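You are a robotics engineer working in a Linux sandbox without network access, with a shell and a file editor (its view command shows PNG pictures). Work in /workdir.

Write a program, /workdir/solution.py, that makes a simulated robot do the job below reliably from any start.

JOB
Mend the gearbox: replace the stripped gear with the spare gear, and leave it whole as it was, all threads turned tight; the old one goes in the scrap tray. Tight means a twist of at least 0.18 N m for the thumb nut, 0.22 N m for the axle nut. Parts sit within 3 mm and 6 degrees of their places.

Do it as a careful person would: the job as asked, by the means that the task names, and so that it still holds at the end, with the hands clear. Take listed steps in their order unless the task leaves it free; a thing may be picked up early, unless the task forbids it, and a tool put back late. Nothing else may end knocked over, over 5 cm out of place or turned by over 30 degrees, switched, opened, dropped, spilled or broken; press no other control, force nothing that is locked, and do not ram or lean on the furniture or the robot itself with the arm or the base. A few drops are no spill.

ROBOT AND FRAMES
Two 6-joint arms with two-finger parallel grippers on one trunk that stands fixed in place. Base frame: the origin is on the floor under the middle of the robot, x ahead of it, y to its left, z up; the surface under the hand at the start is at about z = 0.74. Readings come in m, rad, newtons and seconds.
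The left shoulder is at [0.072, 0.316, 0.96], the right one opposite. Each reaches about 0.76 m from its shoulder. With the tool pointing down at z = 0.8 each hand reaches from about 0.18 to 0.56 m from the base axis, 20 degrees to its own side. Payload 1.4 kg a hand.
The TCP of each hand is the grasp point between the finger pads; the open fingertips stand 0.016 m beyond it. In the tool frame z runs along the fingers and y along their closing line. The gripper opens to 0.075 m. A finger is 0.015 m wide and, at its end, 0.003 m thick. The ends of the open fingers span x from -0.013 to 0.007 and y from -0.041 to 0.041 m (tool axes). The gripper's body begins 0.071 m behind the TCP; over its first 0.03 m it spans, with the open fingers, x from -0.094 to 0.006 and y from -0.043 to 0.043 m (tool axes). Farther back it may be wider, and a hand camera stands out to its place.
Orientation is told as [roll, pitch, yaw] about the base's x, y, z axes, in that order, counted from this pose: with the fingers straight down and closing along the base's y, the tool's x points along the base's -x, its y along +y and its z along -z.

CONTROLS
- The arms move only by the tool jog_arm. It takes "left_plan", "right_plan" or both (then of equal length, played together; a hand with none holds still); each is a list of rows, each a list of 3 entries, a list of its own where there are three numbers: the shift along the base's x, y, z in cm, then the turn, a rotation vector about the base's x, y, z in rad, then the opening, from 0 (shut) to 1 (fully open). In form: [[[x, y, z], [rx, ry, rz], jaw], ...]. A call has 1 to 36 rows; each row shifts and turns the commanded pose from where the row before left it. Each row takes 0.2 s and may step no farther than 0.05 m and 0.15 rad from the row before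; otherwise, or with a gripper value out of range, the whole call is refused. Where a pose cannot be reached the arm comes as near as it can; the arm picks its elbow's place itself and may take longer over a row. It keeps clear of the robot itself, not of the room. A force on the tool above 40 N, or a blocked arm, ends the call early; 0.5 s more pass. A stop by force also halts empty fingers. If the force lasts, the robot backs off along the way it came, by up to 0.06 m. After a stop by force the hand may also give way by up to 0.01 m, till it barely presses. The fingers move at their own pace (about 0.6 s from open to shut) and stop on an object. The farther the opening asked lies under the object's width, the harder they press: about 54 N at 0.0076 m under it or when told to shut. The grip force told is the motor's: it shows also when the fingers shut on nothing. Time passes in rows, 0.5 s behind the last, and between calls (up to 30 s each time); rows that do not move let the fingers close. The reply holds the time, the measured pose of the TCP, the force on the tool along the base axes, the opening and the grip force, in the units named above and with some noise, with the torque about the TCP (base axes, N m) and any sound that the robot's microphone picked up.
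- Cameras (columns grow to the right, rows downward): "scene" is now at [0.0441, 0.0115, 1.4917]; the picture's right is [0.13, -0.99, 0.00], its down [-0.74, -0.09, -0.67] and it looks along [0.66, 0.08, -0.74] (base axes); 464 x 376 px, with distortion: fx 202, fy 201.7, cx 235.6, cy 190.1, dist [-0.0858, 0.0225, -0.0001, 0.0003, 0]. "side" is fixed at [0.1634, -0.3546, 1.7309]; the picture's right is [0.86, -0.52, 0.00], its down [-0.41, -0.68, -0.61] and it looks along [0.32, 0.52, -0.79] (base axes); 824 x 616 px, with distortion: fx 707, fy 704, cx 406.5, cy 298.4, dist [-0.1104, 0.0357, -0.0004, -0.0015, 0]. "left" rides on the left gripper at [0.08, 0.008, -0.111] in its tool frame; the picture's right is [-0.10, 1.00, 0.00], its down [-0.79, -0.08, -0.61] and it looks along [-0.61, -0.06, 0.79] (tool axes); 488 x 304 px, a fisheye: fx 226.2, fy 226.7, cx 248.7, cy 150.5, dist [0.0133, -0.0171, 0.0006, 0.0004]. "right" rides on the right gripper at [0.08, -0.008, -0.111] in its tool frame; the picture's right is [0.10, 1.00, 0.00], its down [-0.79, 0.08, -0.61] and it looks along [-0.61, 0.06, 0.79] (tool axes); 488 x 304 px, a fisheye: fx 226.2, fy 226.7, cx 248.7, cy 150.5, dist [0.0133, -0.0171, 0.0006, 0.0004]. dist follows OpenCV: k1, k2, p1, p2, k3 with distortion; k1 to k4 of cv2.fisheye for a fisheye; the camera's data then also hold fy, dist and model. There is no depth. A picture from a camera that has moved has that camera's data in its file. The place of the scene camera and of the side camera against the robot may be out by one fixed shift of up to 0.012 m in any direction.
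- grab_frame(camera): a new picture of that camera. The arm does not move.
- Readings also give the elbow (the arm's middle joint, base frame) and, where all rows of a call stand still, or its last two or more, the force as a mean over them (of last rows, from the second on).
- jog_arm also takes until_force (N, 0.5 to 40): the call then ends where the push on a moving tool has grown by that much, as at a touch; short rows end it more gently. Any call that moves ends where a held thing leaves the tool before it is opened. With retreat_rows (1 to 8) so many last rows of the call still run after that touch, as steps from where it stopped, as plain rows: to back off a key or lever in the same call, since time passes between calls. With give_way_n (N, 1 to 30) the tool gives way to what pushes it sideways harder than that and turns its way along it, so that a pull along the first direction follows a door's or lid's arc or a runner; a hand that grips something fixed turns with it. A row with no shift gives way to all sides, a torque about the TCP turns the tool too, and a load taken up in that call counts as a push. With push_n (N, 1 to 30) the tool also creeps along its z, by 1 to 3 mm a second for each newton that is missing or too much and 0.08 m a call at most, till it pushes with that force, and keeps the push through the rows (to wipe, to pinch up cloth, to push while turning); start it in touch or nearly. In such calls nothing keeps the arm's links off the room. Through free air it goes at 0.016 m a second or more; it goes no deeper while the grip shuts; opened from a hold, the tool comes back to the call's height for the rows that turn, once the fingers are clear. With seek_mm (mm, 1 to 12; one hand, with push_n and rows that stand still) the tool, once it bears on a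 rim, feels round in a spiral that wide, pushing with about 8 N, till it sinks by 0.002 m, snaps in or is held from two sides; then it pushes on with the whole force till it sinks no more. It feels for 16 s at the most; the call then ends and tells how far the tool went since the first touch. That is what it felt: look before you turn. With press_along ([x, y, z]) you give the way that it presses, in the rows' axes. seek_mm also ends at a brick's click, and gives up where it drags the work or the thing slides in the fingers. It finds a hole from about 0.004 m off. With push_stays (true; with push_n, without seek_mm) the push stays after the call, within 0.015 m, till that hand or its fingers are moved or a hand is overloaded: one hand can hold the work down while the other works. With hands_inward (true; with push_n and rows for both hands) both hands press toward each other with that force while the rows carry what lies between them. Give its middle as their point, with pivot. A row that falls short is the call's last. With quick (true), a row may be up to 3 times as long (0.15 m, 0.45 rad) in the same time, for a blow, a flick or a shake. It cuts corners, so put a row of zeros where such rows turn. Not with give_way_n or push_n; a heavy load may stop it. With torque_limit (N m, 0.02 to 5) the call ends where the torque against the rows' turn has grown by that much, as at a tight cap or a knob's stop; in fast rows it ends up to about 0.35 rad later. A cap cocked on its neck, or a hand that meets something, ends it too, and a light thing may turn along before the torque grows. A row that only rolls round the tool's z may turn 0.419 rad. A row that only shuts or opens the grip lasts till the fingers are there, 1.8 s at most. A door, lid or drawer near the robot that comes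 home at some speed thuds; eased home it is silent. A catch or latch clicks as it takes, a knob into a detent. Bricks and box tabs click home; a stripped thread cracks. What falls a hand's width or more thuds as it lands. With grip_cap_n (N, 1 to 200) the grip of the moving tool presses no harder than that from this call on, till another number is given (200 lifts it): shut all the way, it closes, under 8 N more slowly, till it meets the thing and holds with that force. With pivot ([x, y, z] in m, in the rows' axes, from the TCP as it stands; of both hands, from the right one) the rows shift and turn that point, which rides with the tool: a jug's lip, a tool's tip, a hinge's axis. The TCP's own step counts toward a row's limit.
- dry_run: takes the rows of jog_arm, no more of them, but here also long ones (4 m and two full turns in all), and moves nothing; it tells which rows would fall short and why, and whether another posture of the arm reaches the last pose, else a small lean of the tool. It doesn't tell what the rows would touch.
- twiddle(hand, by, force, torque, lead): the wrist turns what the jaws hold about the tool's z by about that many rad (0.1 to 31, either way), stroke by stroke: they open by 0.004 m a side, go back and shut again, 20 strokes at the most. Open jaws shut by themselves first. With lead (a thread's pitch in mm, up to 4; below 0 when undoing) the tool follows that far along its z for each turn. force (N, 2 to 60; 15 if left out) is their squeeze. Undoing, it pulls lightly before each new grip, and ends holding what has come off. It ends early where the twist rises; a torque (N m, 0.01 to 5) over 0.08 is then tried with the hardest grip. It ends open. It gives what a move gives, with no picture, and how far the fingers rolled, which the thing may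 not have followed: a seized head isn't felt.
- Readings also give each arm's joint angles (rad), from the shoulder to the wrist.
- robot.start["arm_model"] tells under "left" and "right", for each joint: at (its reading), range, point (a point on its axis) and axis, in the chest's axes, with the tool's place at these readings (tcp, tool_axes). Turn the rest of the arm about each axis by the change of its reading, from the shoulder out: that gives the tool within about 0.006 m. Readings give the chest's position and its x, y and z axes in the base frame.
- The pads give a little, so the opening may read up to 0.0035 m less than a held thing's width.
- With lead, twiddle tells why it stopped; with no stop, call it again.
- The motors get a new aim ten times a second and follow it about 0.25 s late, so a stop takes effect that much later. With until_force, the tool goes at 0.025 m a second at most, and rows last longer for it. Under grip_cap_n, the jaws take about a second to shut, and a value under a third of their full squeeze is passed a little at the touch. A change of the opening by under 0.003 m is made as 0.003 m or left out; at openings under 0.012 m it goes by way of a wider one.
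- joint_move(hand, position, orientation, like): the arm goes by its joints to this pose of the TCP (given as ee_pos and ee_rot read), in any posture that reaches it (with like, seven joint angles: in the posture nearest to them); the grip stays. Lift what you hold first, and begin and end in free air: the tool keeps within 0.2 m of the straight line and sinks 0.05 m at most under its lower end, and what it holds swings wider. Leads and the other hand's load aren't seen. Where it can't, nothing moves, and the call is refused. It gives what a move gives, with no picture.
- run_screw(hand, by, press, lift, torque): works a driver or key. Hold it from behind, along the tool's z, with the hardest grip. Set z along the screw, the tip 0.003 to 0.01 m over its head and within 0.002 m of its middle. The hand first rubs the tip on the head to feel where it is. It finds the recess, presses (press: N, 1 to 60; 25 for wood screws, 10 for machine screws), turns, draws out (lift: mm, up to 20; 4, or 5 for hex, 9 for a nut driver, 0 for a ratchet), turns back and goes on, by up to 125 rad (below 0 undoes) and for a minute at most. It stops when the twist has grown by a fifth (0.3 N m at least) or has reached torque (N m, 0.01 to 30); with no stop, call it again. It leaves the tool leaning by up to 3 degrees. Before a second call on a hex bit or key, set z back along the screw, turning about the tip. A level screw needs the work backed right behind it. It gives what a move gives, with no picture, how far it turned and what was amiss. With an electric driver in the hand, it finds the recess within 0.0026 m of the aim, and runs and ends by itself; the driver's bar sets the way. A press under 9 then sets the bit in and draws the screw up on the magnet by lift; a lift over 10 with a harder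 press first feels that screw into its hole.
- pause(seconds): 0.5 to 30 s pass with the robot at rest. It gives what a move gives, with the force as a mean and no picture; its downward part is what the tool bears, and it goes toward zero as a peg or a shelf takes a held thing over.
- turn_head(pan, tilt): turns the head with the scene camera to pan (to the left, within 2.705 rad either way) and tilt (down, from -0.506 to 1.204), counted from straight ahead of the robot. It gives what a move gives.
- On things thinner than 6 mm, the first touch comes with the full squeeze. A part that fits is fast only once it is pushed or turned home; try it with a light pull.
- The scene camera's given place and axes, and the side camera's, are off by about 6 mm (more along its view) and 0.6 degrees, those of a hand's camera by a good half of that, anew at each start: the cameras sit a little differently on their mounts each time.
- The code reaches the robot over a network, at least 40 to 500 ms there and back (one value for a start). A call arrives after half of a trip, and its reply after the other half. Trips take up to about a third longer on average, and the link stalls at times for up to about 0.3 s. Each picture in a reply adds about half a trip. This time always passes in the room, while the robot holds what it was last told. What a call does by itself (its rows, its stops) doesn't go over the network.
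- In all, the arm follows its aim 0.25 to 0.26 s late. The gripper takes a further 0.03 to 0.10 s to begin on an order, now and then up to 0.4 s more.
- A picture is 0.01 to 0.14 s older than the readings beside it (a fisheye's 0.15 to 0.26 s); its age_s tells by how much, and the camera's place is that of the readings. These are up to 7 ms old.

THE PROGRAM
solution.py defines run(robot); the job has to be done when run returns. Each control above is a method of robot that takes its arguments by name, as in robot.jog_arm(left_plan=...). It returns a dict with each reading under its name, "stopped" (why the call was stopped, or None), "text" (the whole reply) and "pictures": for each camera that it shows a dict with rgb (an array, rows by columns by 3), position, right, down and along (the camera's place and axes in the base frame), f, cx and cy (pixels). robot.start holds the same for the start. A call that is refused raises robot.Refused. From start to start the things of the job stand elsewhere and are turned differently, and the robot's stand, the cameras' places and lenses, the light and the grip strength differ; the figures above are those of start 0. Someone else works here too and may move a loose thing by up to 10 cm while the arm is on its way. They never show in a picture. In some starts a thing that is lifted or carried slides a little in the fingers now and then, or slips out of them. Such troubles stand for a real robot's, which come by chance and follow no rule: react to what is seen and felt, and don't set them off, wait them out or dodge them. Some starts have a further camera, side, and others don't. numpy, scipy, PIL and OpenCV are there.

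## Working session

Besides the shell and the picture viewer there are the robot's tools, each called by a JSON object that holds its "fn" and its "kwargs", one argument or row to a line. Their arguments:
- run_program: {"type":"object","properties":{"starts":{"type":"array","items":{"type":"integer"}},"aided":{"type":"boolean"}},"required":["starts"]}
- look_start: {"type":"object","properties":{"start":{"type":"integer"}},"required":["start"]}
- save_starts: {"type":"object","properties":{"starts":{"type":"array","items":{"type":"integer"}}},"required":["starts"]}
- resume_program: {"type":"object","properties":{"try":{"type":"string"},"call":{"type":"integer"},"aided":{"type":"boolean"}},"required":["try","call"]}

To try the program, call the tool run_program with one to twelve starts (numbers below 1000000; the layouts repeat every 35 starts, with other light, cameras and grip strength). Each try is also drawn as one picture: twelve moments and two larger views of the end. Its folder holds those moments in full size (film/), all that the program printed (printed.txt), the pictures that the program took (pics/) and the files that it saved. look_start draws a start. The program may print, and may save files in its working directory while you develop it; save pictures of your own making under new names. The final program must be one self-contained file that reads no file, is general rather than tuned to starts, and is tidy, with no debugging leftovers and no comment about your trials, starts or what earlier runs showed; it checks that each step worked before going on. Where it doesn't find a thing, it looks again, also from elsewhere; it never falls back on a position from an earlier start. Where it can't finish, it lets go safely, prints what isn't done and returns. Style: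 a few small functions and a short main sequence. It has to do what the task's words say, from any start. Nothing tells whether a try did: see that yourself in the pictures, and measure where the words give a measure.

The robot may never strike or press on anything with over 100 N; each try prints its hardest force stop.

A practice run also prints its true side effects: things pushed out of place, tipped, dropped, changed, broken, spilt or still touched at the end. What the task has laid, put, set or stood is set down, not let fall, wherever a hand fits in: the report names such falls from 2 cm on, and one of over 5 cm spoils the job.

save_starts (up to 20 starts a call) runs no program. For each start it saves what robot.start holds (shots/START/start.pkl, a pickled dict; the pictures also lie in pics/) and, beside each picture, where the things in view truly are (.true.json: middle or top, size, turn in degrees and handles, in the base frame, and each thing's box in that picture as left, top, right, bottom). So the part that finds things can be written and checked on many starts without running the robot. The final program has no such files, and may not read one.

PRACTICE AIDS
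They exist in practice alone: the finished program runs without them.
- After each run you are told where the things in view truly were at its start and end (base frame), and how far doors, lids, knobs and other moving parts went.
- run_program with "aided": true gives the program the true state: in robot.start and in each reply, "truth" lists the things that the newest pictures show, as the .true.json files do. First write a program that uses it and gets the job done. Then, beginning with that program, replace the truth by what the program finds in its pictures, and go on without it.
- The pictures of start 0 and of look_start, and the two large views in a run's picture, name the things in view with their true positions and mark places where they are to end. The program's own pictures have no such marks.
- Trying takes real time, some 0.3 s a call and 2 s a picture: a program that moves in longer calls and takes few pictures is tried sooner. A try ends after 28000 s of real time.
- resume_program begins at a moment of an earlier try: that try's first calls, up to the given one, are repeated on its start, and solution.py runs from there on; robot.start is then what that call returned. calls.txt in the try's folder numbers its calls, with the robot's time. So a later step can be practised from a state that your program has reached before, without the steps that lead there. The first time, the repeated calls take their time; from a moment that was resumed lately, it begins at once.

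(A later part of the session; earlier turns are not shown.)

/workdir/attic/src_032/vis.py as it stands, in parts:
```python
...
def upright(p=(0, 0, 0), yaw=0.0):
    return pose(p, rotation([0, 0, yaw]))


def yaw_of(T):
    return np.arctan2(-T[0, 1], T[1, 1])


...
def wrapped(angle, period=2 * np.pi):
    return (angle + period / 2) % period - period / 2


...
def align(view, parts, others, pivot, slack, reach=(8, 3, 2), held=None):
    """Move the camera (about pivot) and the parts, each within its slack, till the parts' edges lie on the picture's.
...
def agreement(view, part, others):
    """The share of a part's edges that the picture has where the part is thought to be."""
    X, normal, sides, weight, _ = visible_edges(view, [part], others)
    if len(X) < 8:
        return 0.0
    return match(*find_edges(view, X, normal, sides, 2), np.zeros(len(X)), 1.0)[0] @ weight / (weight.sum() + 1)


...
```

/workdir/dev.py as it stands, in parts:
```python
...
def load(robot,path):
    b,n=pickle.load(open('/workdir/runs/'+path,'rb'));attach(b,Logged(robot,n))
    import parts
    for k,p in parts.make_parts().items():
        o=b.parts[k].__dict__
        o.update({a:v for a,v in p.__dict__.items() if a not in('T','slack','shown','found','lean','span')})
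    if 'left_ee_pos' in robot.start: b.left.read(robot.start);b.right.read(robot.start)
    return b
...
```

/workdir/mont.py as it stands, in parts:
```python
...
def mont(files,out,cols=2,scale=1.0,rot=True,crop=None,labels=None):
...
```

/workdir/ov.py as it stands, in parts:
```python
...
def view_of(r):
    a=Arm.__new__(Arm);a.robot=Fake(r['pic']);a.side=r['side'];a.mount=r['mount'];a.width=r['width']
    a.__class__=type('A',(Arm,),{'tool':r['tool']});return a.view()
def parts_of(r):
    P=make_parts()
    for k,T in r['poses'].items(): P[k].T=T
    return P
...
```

View /workdir/runs/032_start110/film.png

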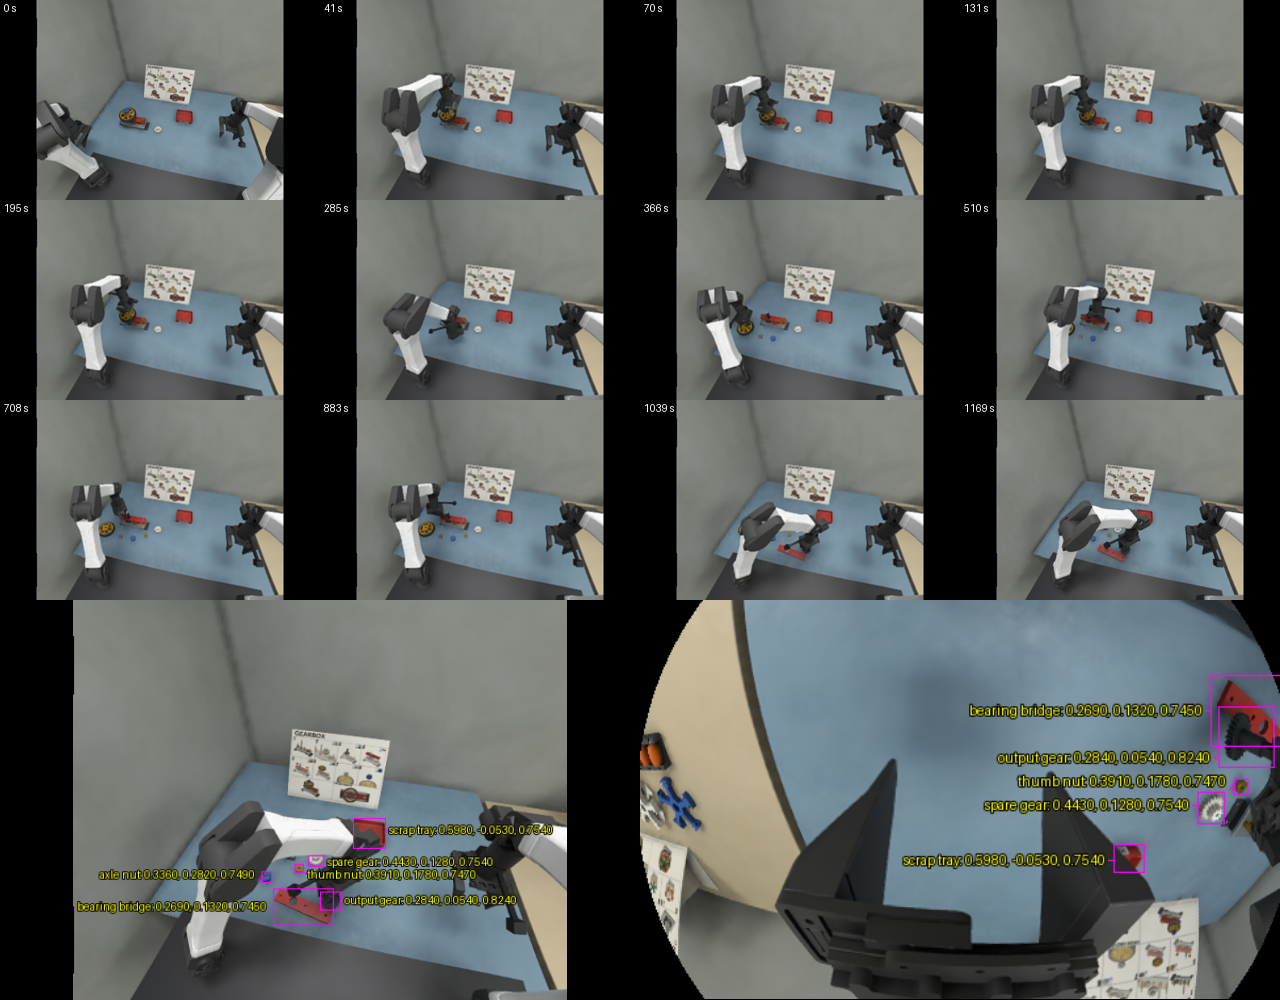

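View /workdir/runs/032_start111/film.png

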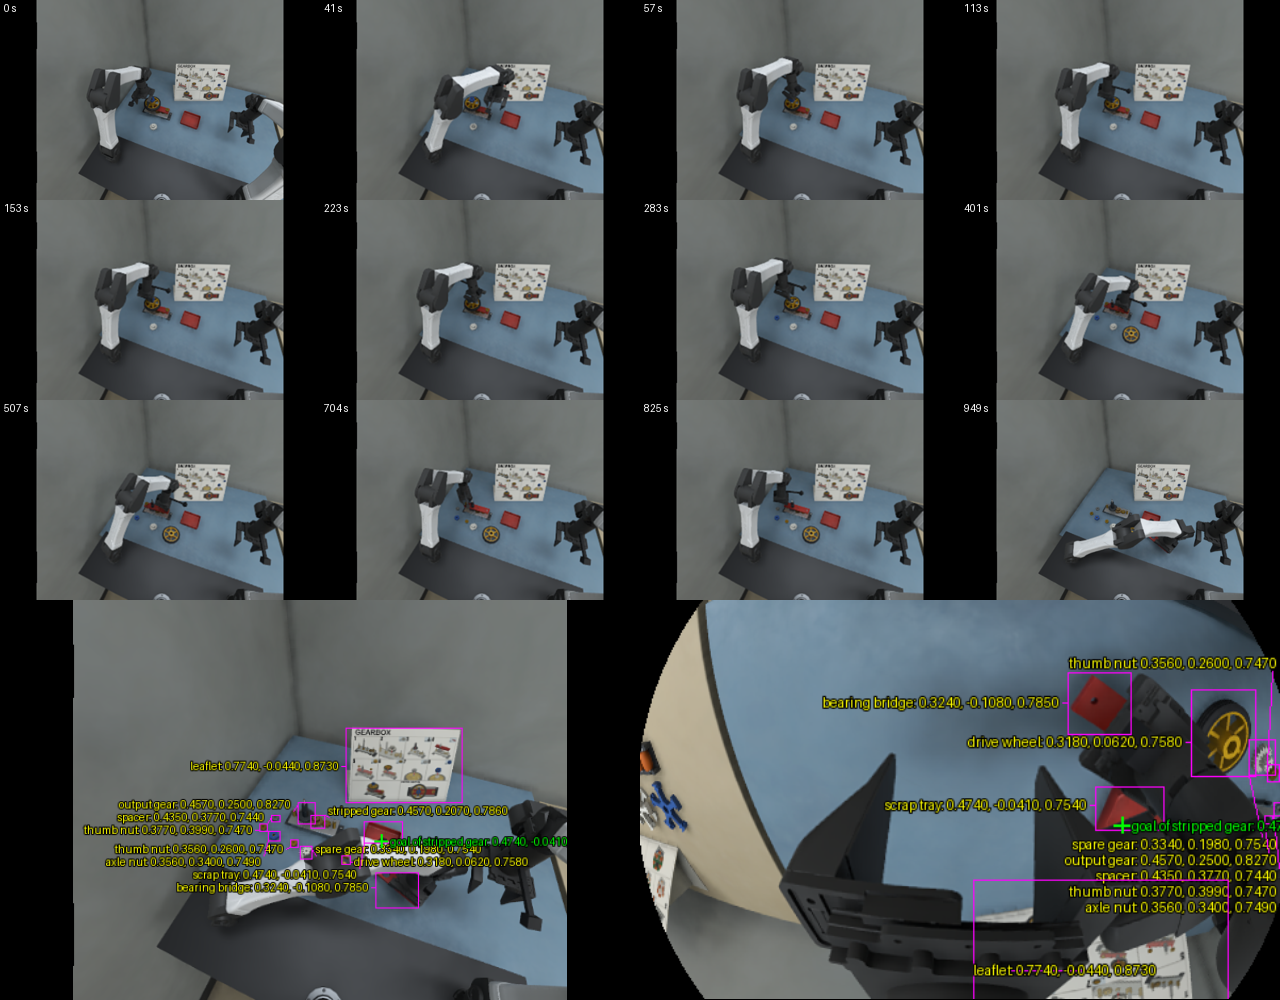

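View /workdir/runs/032_start117/film.png

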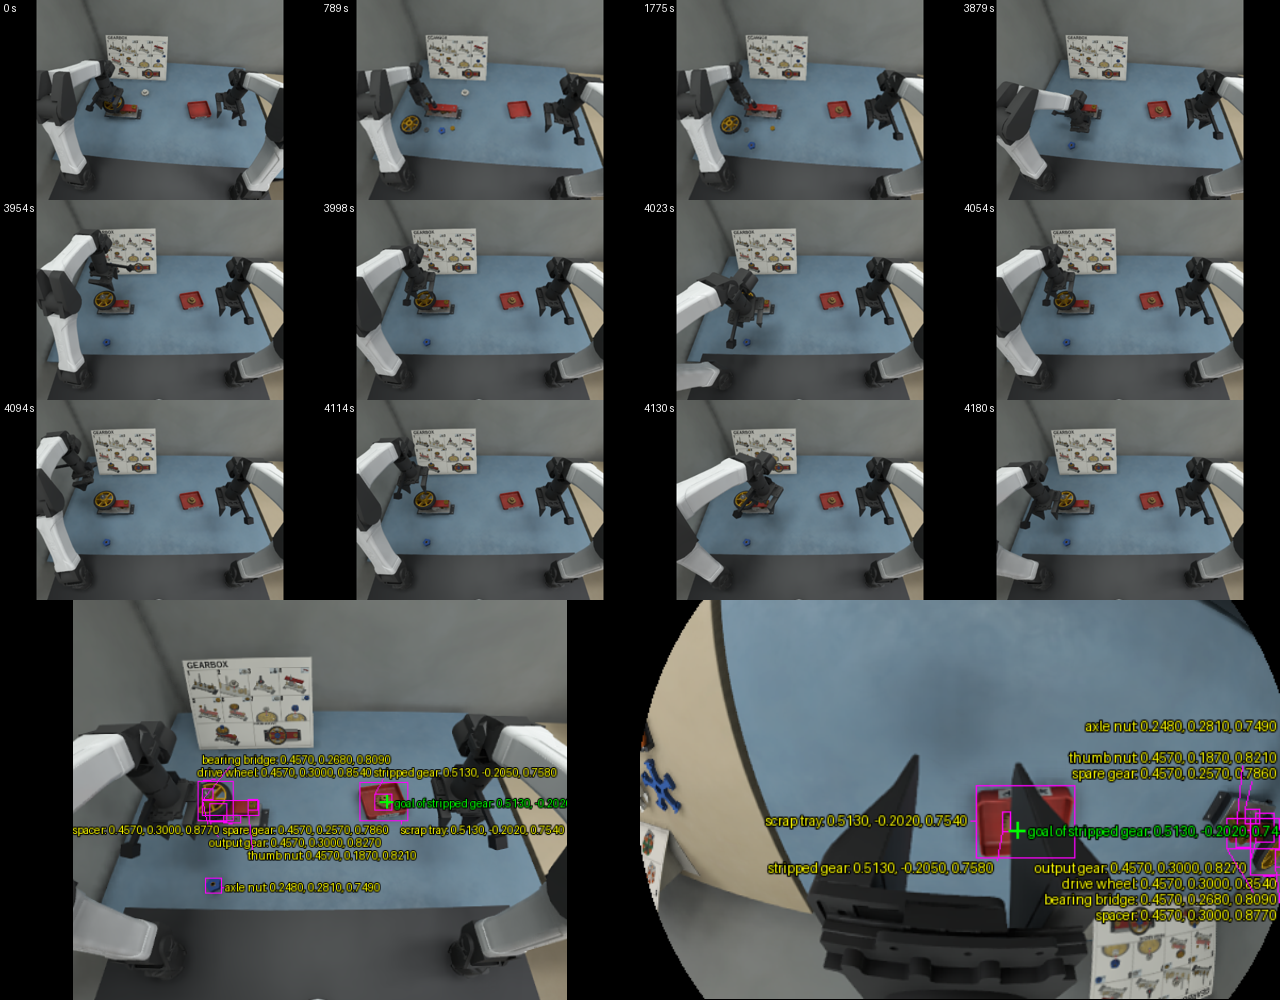

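```bash
cd /workdir; cat mont.py; ls runs/032_start115/pics/*.png | wc -l; ls runs/032_start115/pics/*.png | xargs -n1 basename | tr '\n' ' '; echo; cat runs/032_start115/pics/$(ls runs/032_start115/pics | grep json | tail -1)
```

```text
import cv2,numpy as np,sys
def mont(files,out,cols=2,scale=1.0,rot=True,crop=None,labels=None):
    ims=[]
    for i,f in enumerate(files):
        im=cv2.imread(f) if isinstance(f,str) else f
        if rot and (not isinstance(f,str) or 'left' in f.split('/')[-1] or 'right' in f.split('/')[-1]): im=im[::-1,::-1]
        if crop: im=im[crop[1]:crop[3],crop[0]:crop[2]]
        im=cv2.resize(im,None,fx=scale,fy=scale,interpolation=cv2.INTER_CUBIC)
        lab=labels[i] if labels else (f.split('/')[-1][:-4] if isinstance(f,str) else str(i))
        cv2.putText(im,lab,(4,14),0,0.5,(0,255,255),1); ims.append(im)
    h=max(i.shape[0] for i in ims);w=max(i.shape[1] for i in ims)
    ims=[cv2.copyMakeBorder(i,0,h-i.shape[0],0,w-i.shape[1],0) for i in ims]
    while len(ims)%cols: ims.append(np.zeros_like(ims[0]))
    cv2.imwrite(out,np.vstack([np.hstack(ims[i:i+cols]) for i in range(0,len(ims),cols)]))
if __name__=='__main__':
    mont(sys.argv[3:],'tmp/a.png',int(sys.argv[1]),float(sys.argv[2]))
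279
000_left.png 000_right.png 000_scene.png 000_side.png 005_right.png 010_left.png 016_left.png 019_left.png 023_left.png 027_left.png 031_left.png 035_scene.png 036_scene.png 041_left.png 051_left.png 060_left.png 069_left.png 077_left.png 086_left.png 095_left.png 1003_left.png 1007_left.png 1011_left.png 1015_left.png 1019_left.png 1024_left.png 1029_left.png 102_left.png 1034_left.png 1041_left.png 1046_left.png 1050_left.png 1054_left.png 1060_left.png 1063_left.png 1068_left.png 1073_left.png 1079_left.png 1083_left.png 1087_left.png 1091_left.png 1096_left.png 109_left.png 1100_left.png 1104_left.png 1108_left.png 1112_left.png 1117_left.png 1121_left.png 1125_left.png 1134_left.png 1136_left.png 1142_left.png 1147_left.png 1152_left.png 1157_left.png 1162_left.png 1167_left.png 1171_left.png 1175_left.png 1179_left.png 1185_left.png 118_left.png 1190_left.png 1195_left.png 1200_left.png 1206_left.png 1211_left.png 1216_left.png 1222_left.png 1228_left.png 1231_left.png 1236_left.png 1240_left.png 1245_left.png 1249_left.png 1255_left.png 1260_left.png 1265_left.png 1270_left.png 1275_left.png 1281_left.png 1286_left.png 128_left.png 1291_left.png 1295_left.png 1300_left.png 1304_left.png 1313_left.png 1316_left.png 1321_left.png 1325_left.png 1329_left.png 1334_left.png 1340_left.png 1344_left.png 1349_left.png 1355_left.png 1359_left.png 1363_left.png 1367_left.png 1372_left.png 1376_left.png 1384_left.png 1386_left.png 138_left.png 1392_left.png 1397_left.png 1402_left.png 1406_left.png 1412_left.png 1417_left.png 1421_left.png 1426_left.png 1432_left.png 1436_left.png 1441_left.png 1445_left.png 1449_left.png 1453_left.png 1457_left.png 1461_left.png 1467_left.png 148_left.png 158_left.png 166_left.png 175_left.png 181_left.png 187_left.png 194_left.png 199_left.png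 204_left.png 210_left.png 216_left.png 221_left.png 225_left.png 231_left.png 245_left.png 246_scene.png 250_left.png 258_left.png 269_left.png 274_left.png 279_left.png 285_left.png 290_left.png 294_left.png 299_left.png 304_left.png 308_left.png 312_left.png 317_left.png 321_left.png 325_left.png 329_left.png 336_left.png 340_left.png 344_left.png 348_left.png 353_left.png 357_left.png 361_left.png 365_left.png 369_left.png 374_left.png 378_left.png 383_left.png 388_left.png 394_left.png 399_left.png 404_left.png 414_left.png 423_left.png 431_left.png 442_left.png 449_left.png 458_left.png 468_left.png 477_left.png 488_left.png 495_left.png 496_left.png 501_left.png 505_left.png 509_left.png 514_left.png 520_left.png 530_left.png 537_left.png 539_left.png 549_left.png 553_left.png 557_left.png 566_left.png 568_left.png 582_left.png 588_left.png 598_left.png 600_left.png 610_left.png 616_left.png 625_left.png 630_left.png 639_left.png 641_left.png 647_left.png 652_left.png 657_left.png 662_left.png 668_left.png 673_left.png 678_left.png 683_left.png 687_left.png 692_left.png 696_left.png 700_left.png 706_left.png 711_left.png 715_left.png 719_left.png 724_left.png 729_left.png 734_left.png 738_left.png 744_left.png 750_left.png 755_left.png 759_left.png 764_left.png 769_left.png 774_left.png 779_left.png 785_left.png 790_left.png 797_left.png 802_left.png 811_left.png 813_left.png 820_left.png 826_left.png 831_left.png 835_left.png 839_left.png 843_left.png 848_left.png 852_left.png 857_left.png 861_left.png 866_left.png 870_left.png 875_left.png 879_left.png 883_left.png 887_left.png 892_left.png 899_left.png 902_left.png 908_left.png 912_left.png 917_left.png 921_left.png 925_left.png 930_left.png 934_left.png 939_left.png 943_left.png 947_left.png 951_left.png 955_left.png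 960_left.png 964_left.png 974_left.png 976_left.png 981_left.png 985_left.png 990_left.png 994_left.png 998_left.png 
{"position": [0.4624, 0.1334, 0.9318], "right": [-0.9989, -0.0428, 0.0174], "down": [-0.0164, 0.6812, 0.7319], "along": [-0.0432, 0.7308, -0.6812], "f": 226.2, "cx": 248.7, "cy": 150.5, "fy": 226.7, "dist": [0.0133, -0.0171, 0.0006, 0.0004], "model": "fisheye", "age_s": 0.203}
```

View /workdir/runs/032_start115/film.png

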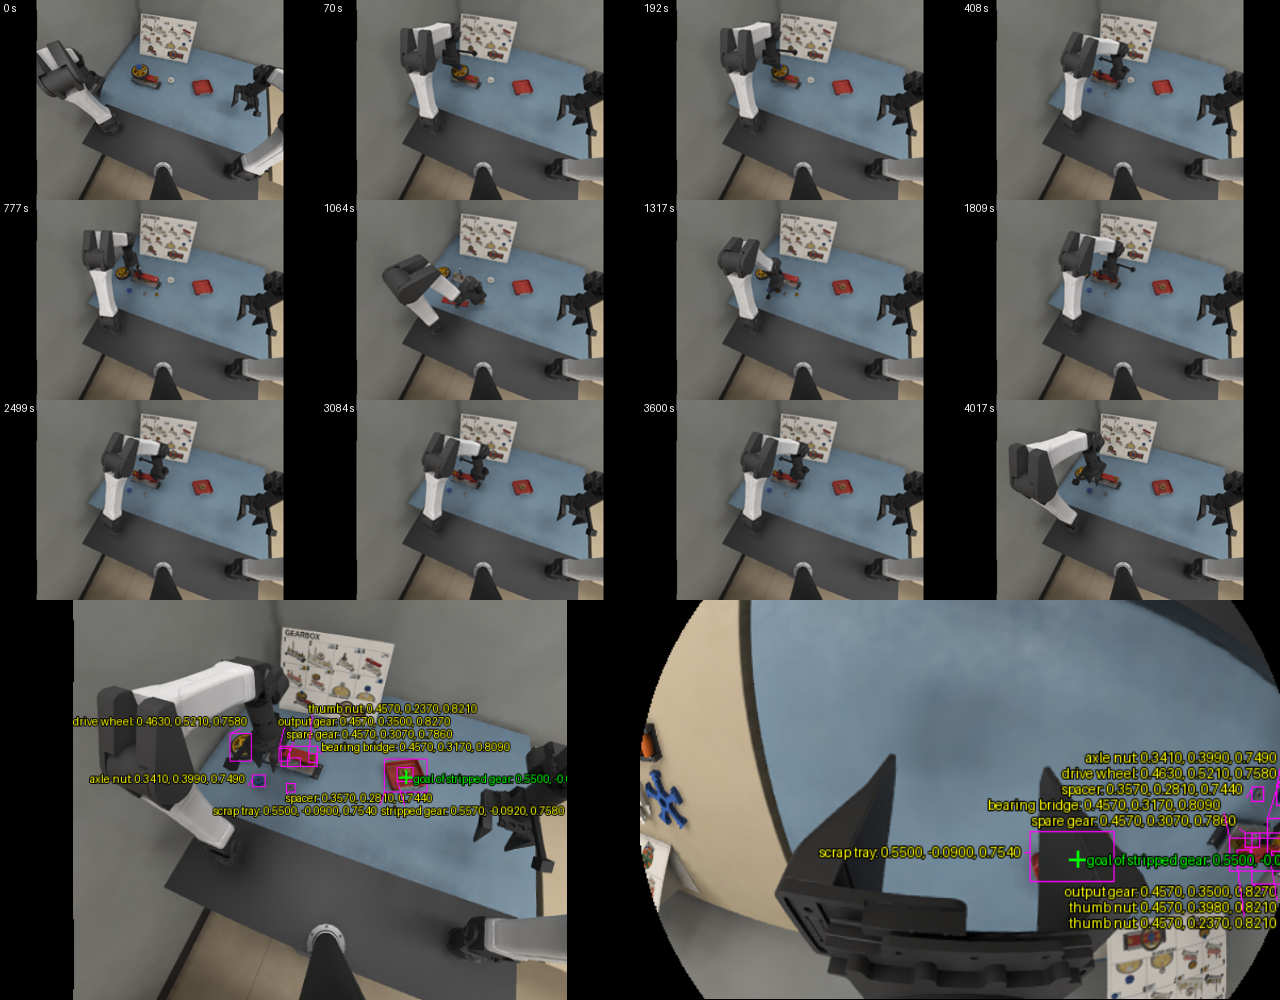

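```bash
cd /workdir; python3 - <<'E'
import mont
fs=[f'runs/032_start115/pics/{n}_left.png' for n in (797,802,811,813,820,826,831,843,857,870,883,892,899,902,908,921,939,955,964,974)]
mont.mont(fs,'tmp/a.png',5,1.4,crop=(134,50,354,240))
E
```

```text
(no output)
```

View /workdir/tmp/a.png

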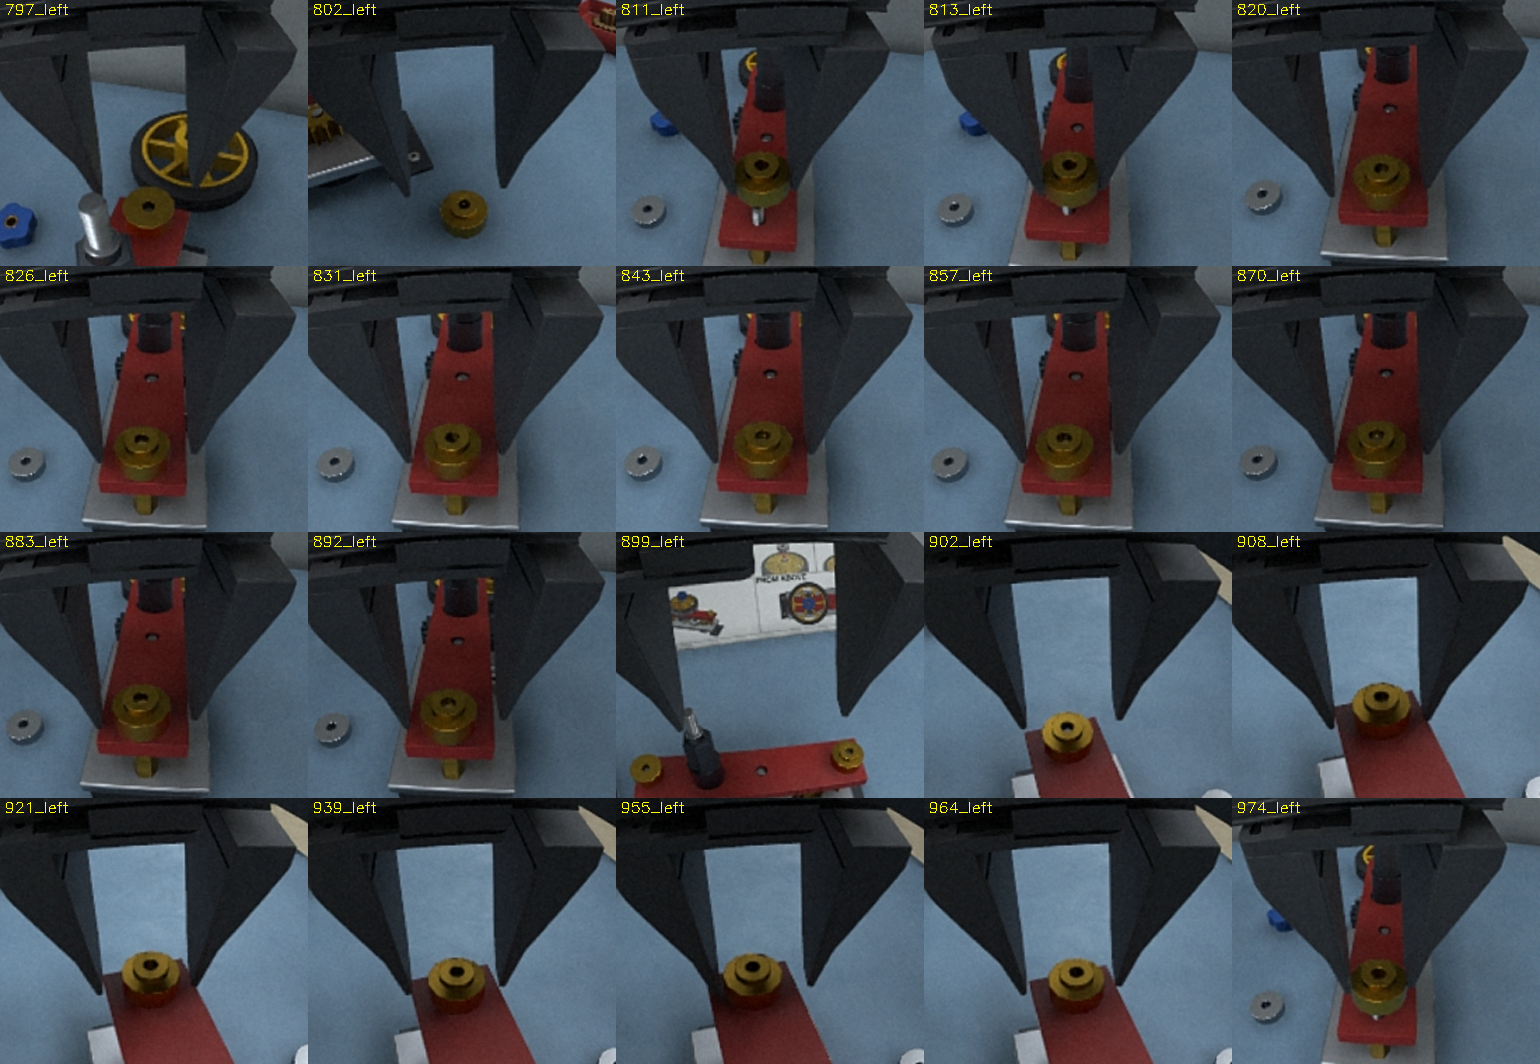

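```bash
cd /workdir; python3 - <<'E'
import mont,glob,os,json
fs=sorted(glob.glob('runs/032_start117/pics/*_left.png'),key=lambda f:int(os.path.basename(f).split('_')[0]))
out=[]
for f in fs:
    n=int(os.path.basename(f).split('_')[0])
    if n>780:
        j=json.load(open(f[:-4]+'.json'));out.append('%d:%.0f,%.0f,%.0f'%(n,*[x*1e3 for x in j['position']]))
print(' '.join(out))
E
```

```text
781:494,269,934 787:494,265,942 793:491,260,942 798:492,263,945 804:490,262,934 809:494,267,936 813:495,269,940 818:491,264,939 823:493,262,938 827:493,262,940 831:493,266,936 836:492,270,932 841:495,265,941 846:492,261,939 851:491,261,940 855:491,267,932 861:494,266,933 866:495,263,940 871:491,264,936 879:488,263,962 885:264,229,883 892:455,84,962 894:461,88,942 900:462,90,939 906:468,90,940 911:453,87,940 917:459,86,940 923:461,87,939 929:461,86,936 935:462,88,937 941:474,92,941 947:449,88,937 953:466,88,938 959:454,84,937 963:458,84,937 969:462,85,938 975:462,86,939 981:462,89,938 990:265,222,860 999:262,217,885 1007:455,84,961 1009:459,89,944 1015:462,90,943 1021:465,89,939 1026:452,87,941 1032:457,86,939 1038:460,87,941 1043:460,85,941 1049:459,87,938 1055:470,91,942 1060:445,87,938 1066:464,86,939 1070:450,84,938 1077:458,83,938 1083:458,86,938 1089:462,84,939 1095:460,87,938 1105:263,223,857 1114:267,218,882 1122:454,84,961 1124:459,89,945 1130:459,89,945 1136:467,88,946 1142:452,88,942 1149:459,89,944 1155:461,90,943 1159:461,88,944 1165:462,89,944 1171:471,92,944 1177:448,89,941 1183:465,87,942 1189:453,86,940 1194:460,86,943 1200:460,87,940 1206:463,86,945 1212:459,87,942 1223:264,222,865 1232:260,215,884 1239:454,83,960 1241:460,91,945 1248:461,91,940 1253:457,88,942 1258:459,90,942 1262:460,91,938 1266:460,89,939 1271:459,89,939 1275:460,90,939 1279:460,90,938 1283:460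,90,937 1287:461,90,934 1291:460,90,938 1295:462,89,935 1309:428,96,964 1313:322,259,1032 1317:286,396,922 1325:474,391,1058 1327:468,387,1047 1335:468,388,1020 1340:466,387,1018 1346:468,388,1018 1351:468,388,1017 1356:467,389,1018 1362:468,388,1016 1368:467,386,1017 1374:466,385,1017 1379:468,388,1017 1385:465,387,1016 1390:469,388,1017 1396:468,385,1017 1401:468,388,1019 1408:468,390,1018 1414:466,387,1020 1424:281,406,908 1433:326,268,1029 1437:284,404,922 1444:438,391,1054 1446:433,387,1043 1454:433,387,1015 1459:432,387,1014 1464:434,389,1014 1470:432,388,1012 1476:432,388,1012 1482:432,390,1014 1489:432,388,1016 1495:432,387,1015 1501:434,389,1017 1507:431,387,1013 1512:434,390,1014 1518:433,389,1013 1524:432,390,1016 1530:433,389,1012 1536:432,386,1014 1546:279,408,907 1555:326,267,1028 1559:283,404,922 1566:435,389,1055 1568:432,386,1045 1576:431,384,1017 1583:429,385,1018 1589:432,387,1015 1594:431,386,1015 1599:430,387,1015 1604:430,389,1015 1609:430,386,1019 1614:430,383,1013 1620:431,386,1017 1626:429,384,1013 1632:431,386,1015 1638:432,386,1015 1644:430,387,1016 1650:432,388,1014 1655:430,385,1016 1665:281,407,909 1674:327,267,1028 1679:282,404,922 1686:433,390,1053 1688:430,387,1043 1696:431,384,1016 1702:429,386,1014 1708:431,387,1015 1714:431,387,1013 1719:430,388,1015 1725:430,388,1014 1731:430,384,1015 1736:428,384,1014 1742:432,386,1016 1748:429,384,1014 1754:431,388,1015 1760:431,385,1013 1766:430,386,1016 1772:430,388,1015 1778:429,384,1017 1789:282,405,910 1798:326,266,1028 1802:286,405,922 1809:453,393,1056 1811:451,387,1046 1819:450,388,1019 1828:448,389,1013 1833:284,278,903 1845:323,263,1030 1850:245,316,900 1855:273,292,900 1863:461,231,1038 1865:456,222,1025 1871:456,220,1024 1878:456,220,1028 1883:342,355,887 1888:334,298,1052 1892:483,131,1066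 1896:250,197,1052 1900:155,194,1058 1904:239,271,1052 1908:469,482,1055 1920:318,265,1035 1924:336,298,1053 1928:482,131,1066 1932:251,197,1051 1936:154,193,1058 1940:240,271,1052 1944:470,482,1055 1956:318,265,1034 1960:336,299,1052 1964:483,130,1066 1968:250,197,1052 1972:154,193,1058 1976:240,270,1052 1980:469,481,1055 1992:318,266,1034 1996:336,299,1052 2000:482,131,1066 2004:251,197,1052 2008:154,193,1058 2012:239,271,1052 2016:468,482,1055 2028:318,266,1034 2032:336,298,1053 2036:482,130,1066 2040:251,197,1052 2044:154,192,1058 2048:240,271,1053 2052:470,481,1055 2057:250,194,892
```

```bash
cd /workdir; python3 - <<'E'
import mont
fs=[f'runs/032_start117/pics/{n}_left.png' for n in (892,894,900,906,911,923,1007,1015,1241,1248,1313,1325,1327,1335,1346,1446,1454,1688,1811,1819)]
mont.mont(fs,'tmp/a.png',5,1.4,crop=(134,80,354,290))
E
```

```text
(no output)
```

View /workdir/tmp/a.png

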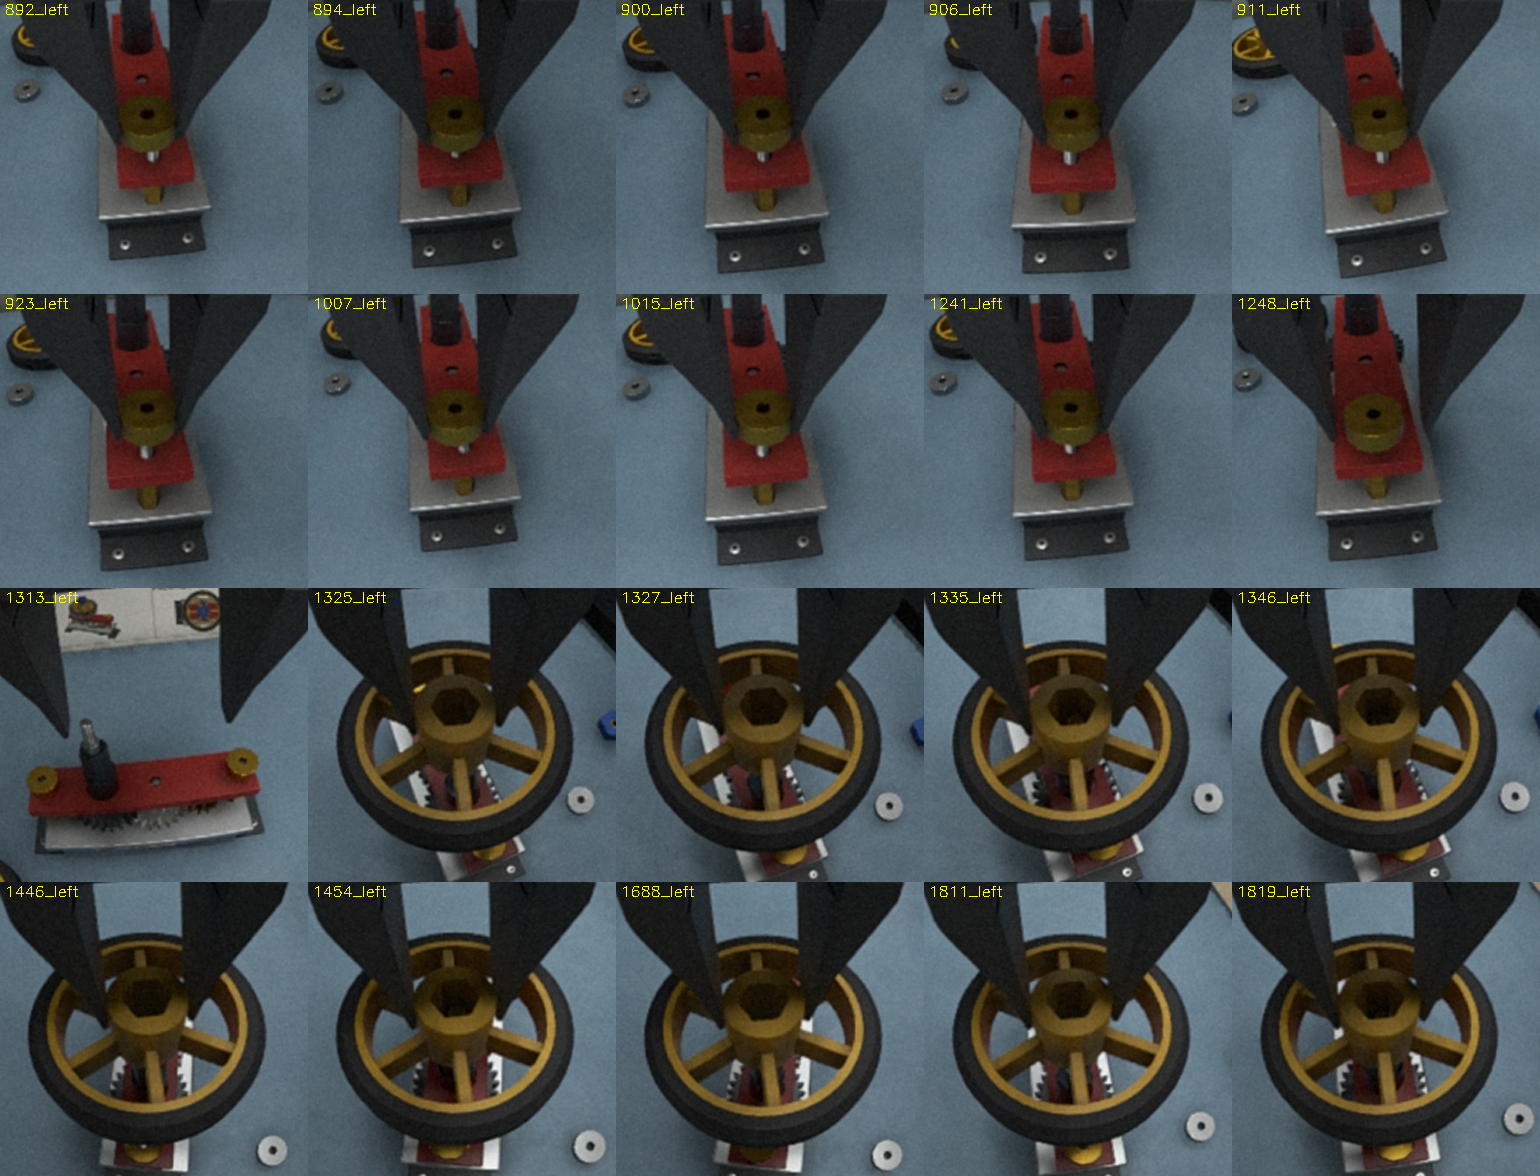

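```bash
cd /workdir
cat > tmp/tturn.py <<'E'
from fake import *
import ov
for run in ('029_start73','029_start74','029_start96','029_start105'):
    log,views=load(run)
    for name,subs in(('output gear',(15,-15,30)),('spare gear',(18,))):
        out=[]
        for r in views:
            if r['tag']!=name: continue
            t=[x for x in r['truth'] if x['name']==name]
            if not t: continue
            V=ov.view_of(r);P=ov.parts_of(r);p=P[name];others=[q for q in P.values() if q.T is not None and q is not p]
            true=np.radians(t[0]['yaw']+(90 if name=='output gear' else 0));T0=p.T@upright(yaw=wrapped(true-yaw_of(p.T),p.period));sc=[]
            for d in(0,*subs):
                p.T=T0@upright(yaw=np.radians(d));p.slack=np.array([.002,.002,.001,.02,.02,.03]);align(V,[p],others,V.T[:3,3],np.zeros(6));sc.append(agreement(V,p,others))
            out.append('%d%s:%.2f/%+.2f'%(r['n'],'h' if r['held'] else '',sc[0],sc[0]-max(sc[1:])))
        print(run,name,*out)
E
cd tmp; python3 tturn.py
```

```text
029_start73 output gear 386h:0.77/+0.01 576:0.74/+0.00 581:0.71/+0.01 589h:0.74/+0.00 591h:0.74/+0.01
029_start73 spare gear 543:0.80/+0.07 548:0.79/+0.08 556h:0.58/+0.09 558h:0.57/+0.10
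029_start74 output gear 387h:0.70/+0.01 491:0.71/+0.01 499h:0.74/+0.02 501h:0.77/+0.01
029_start74 spare gear 442:0.67/+0.15 450h:0.71/+0.05 459:0.71/+0.09 466h:0.52/+0.13 468h:0.52/+0.13 474h:0.53/+0.11
029_start96 output gear 415h:0.71/+0.00 668:0.62/-0.02 672:0.70/+0.01 677:0.71/+0.01 685h:0.68/+0.02 687h:0.66/+0.02 694h:0.72/+0.01 700h:0.69/-0.00 706h:0.71/+0.01
029_start96 spare gear 466:0.17/+0.01 470:0.67/+0.13 473:0.68/+0.12 481h:0.51/-0.00 490:0.60/+0.14 495:0.76/+0.11 500:0.66/+0.11 509h:0.27/-0.02 511h:0.24/+0.05 518h:0.25/-0.00 523h:0.26/+0.01 529h:0.28/+0.04 535h:0.25/+0.03 541h:0.25/+0.03 546h:0.26/+0.03 552h:0.26/+0.01 558h:0.24/+0.03 564h:0.28/+0.03 570h:0.25/+0.01 576h:0.27/+0.01 582h:0.24/+0.01 588h:0.28/+0.02 592h:0.26/+0.01 598h:0.25/+0.01 608h:0.23/-0.00 623:0.74/+0.09 632h:0.55/+0.17 634h:0.53/+0.16 642h:0.49/+0.05 647h:0.53/+0.08 653h:0.48/+0.07
029_start105 output gear 393h:0.72/+0.01 503:0.72/+0.02 508:0.73/+0.01 517h:0.73/+0.02 519h:0.74/+0.02 524h:0.77/+0.01
029_start105 spare gear 444:0.77/+0.13 451h:0.69/+0.03 460:0.76/+0.09 468h:0.62/+0.16 470h:0.57/+0.13 477h:0.55/+0.09 483h:0.57/+0.08 489h:0.54/+0.07
```

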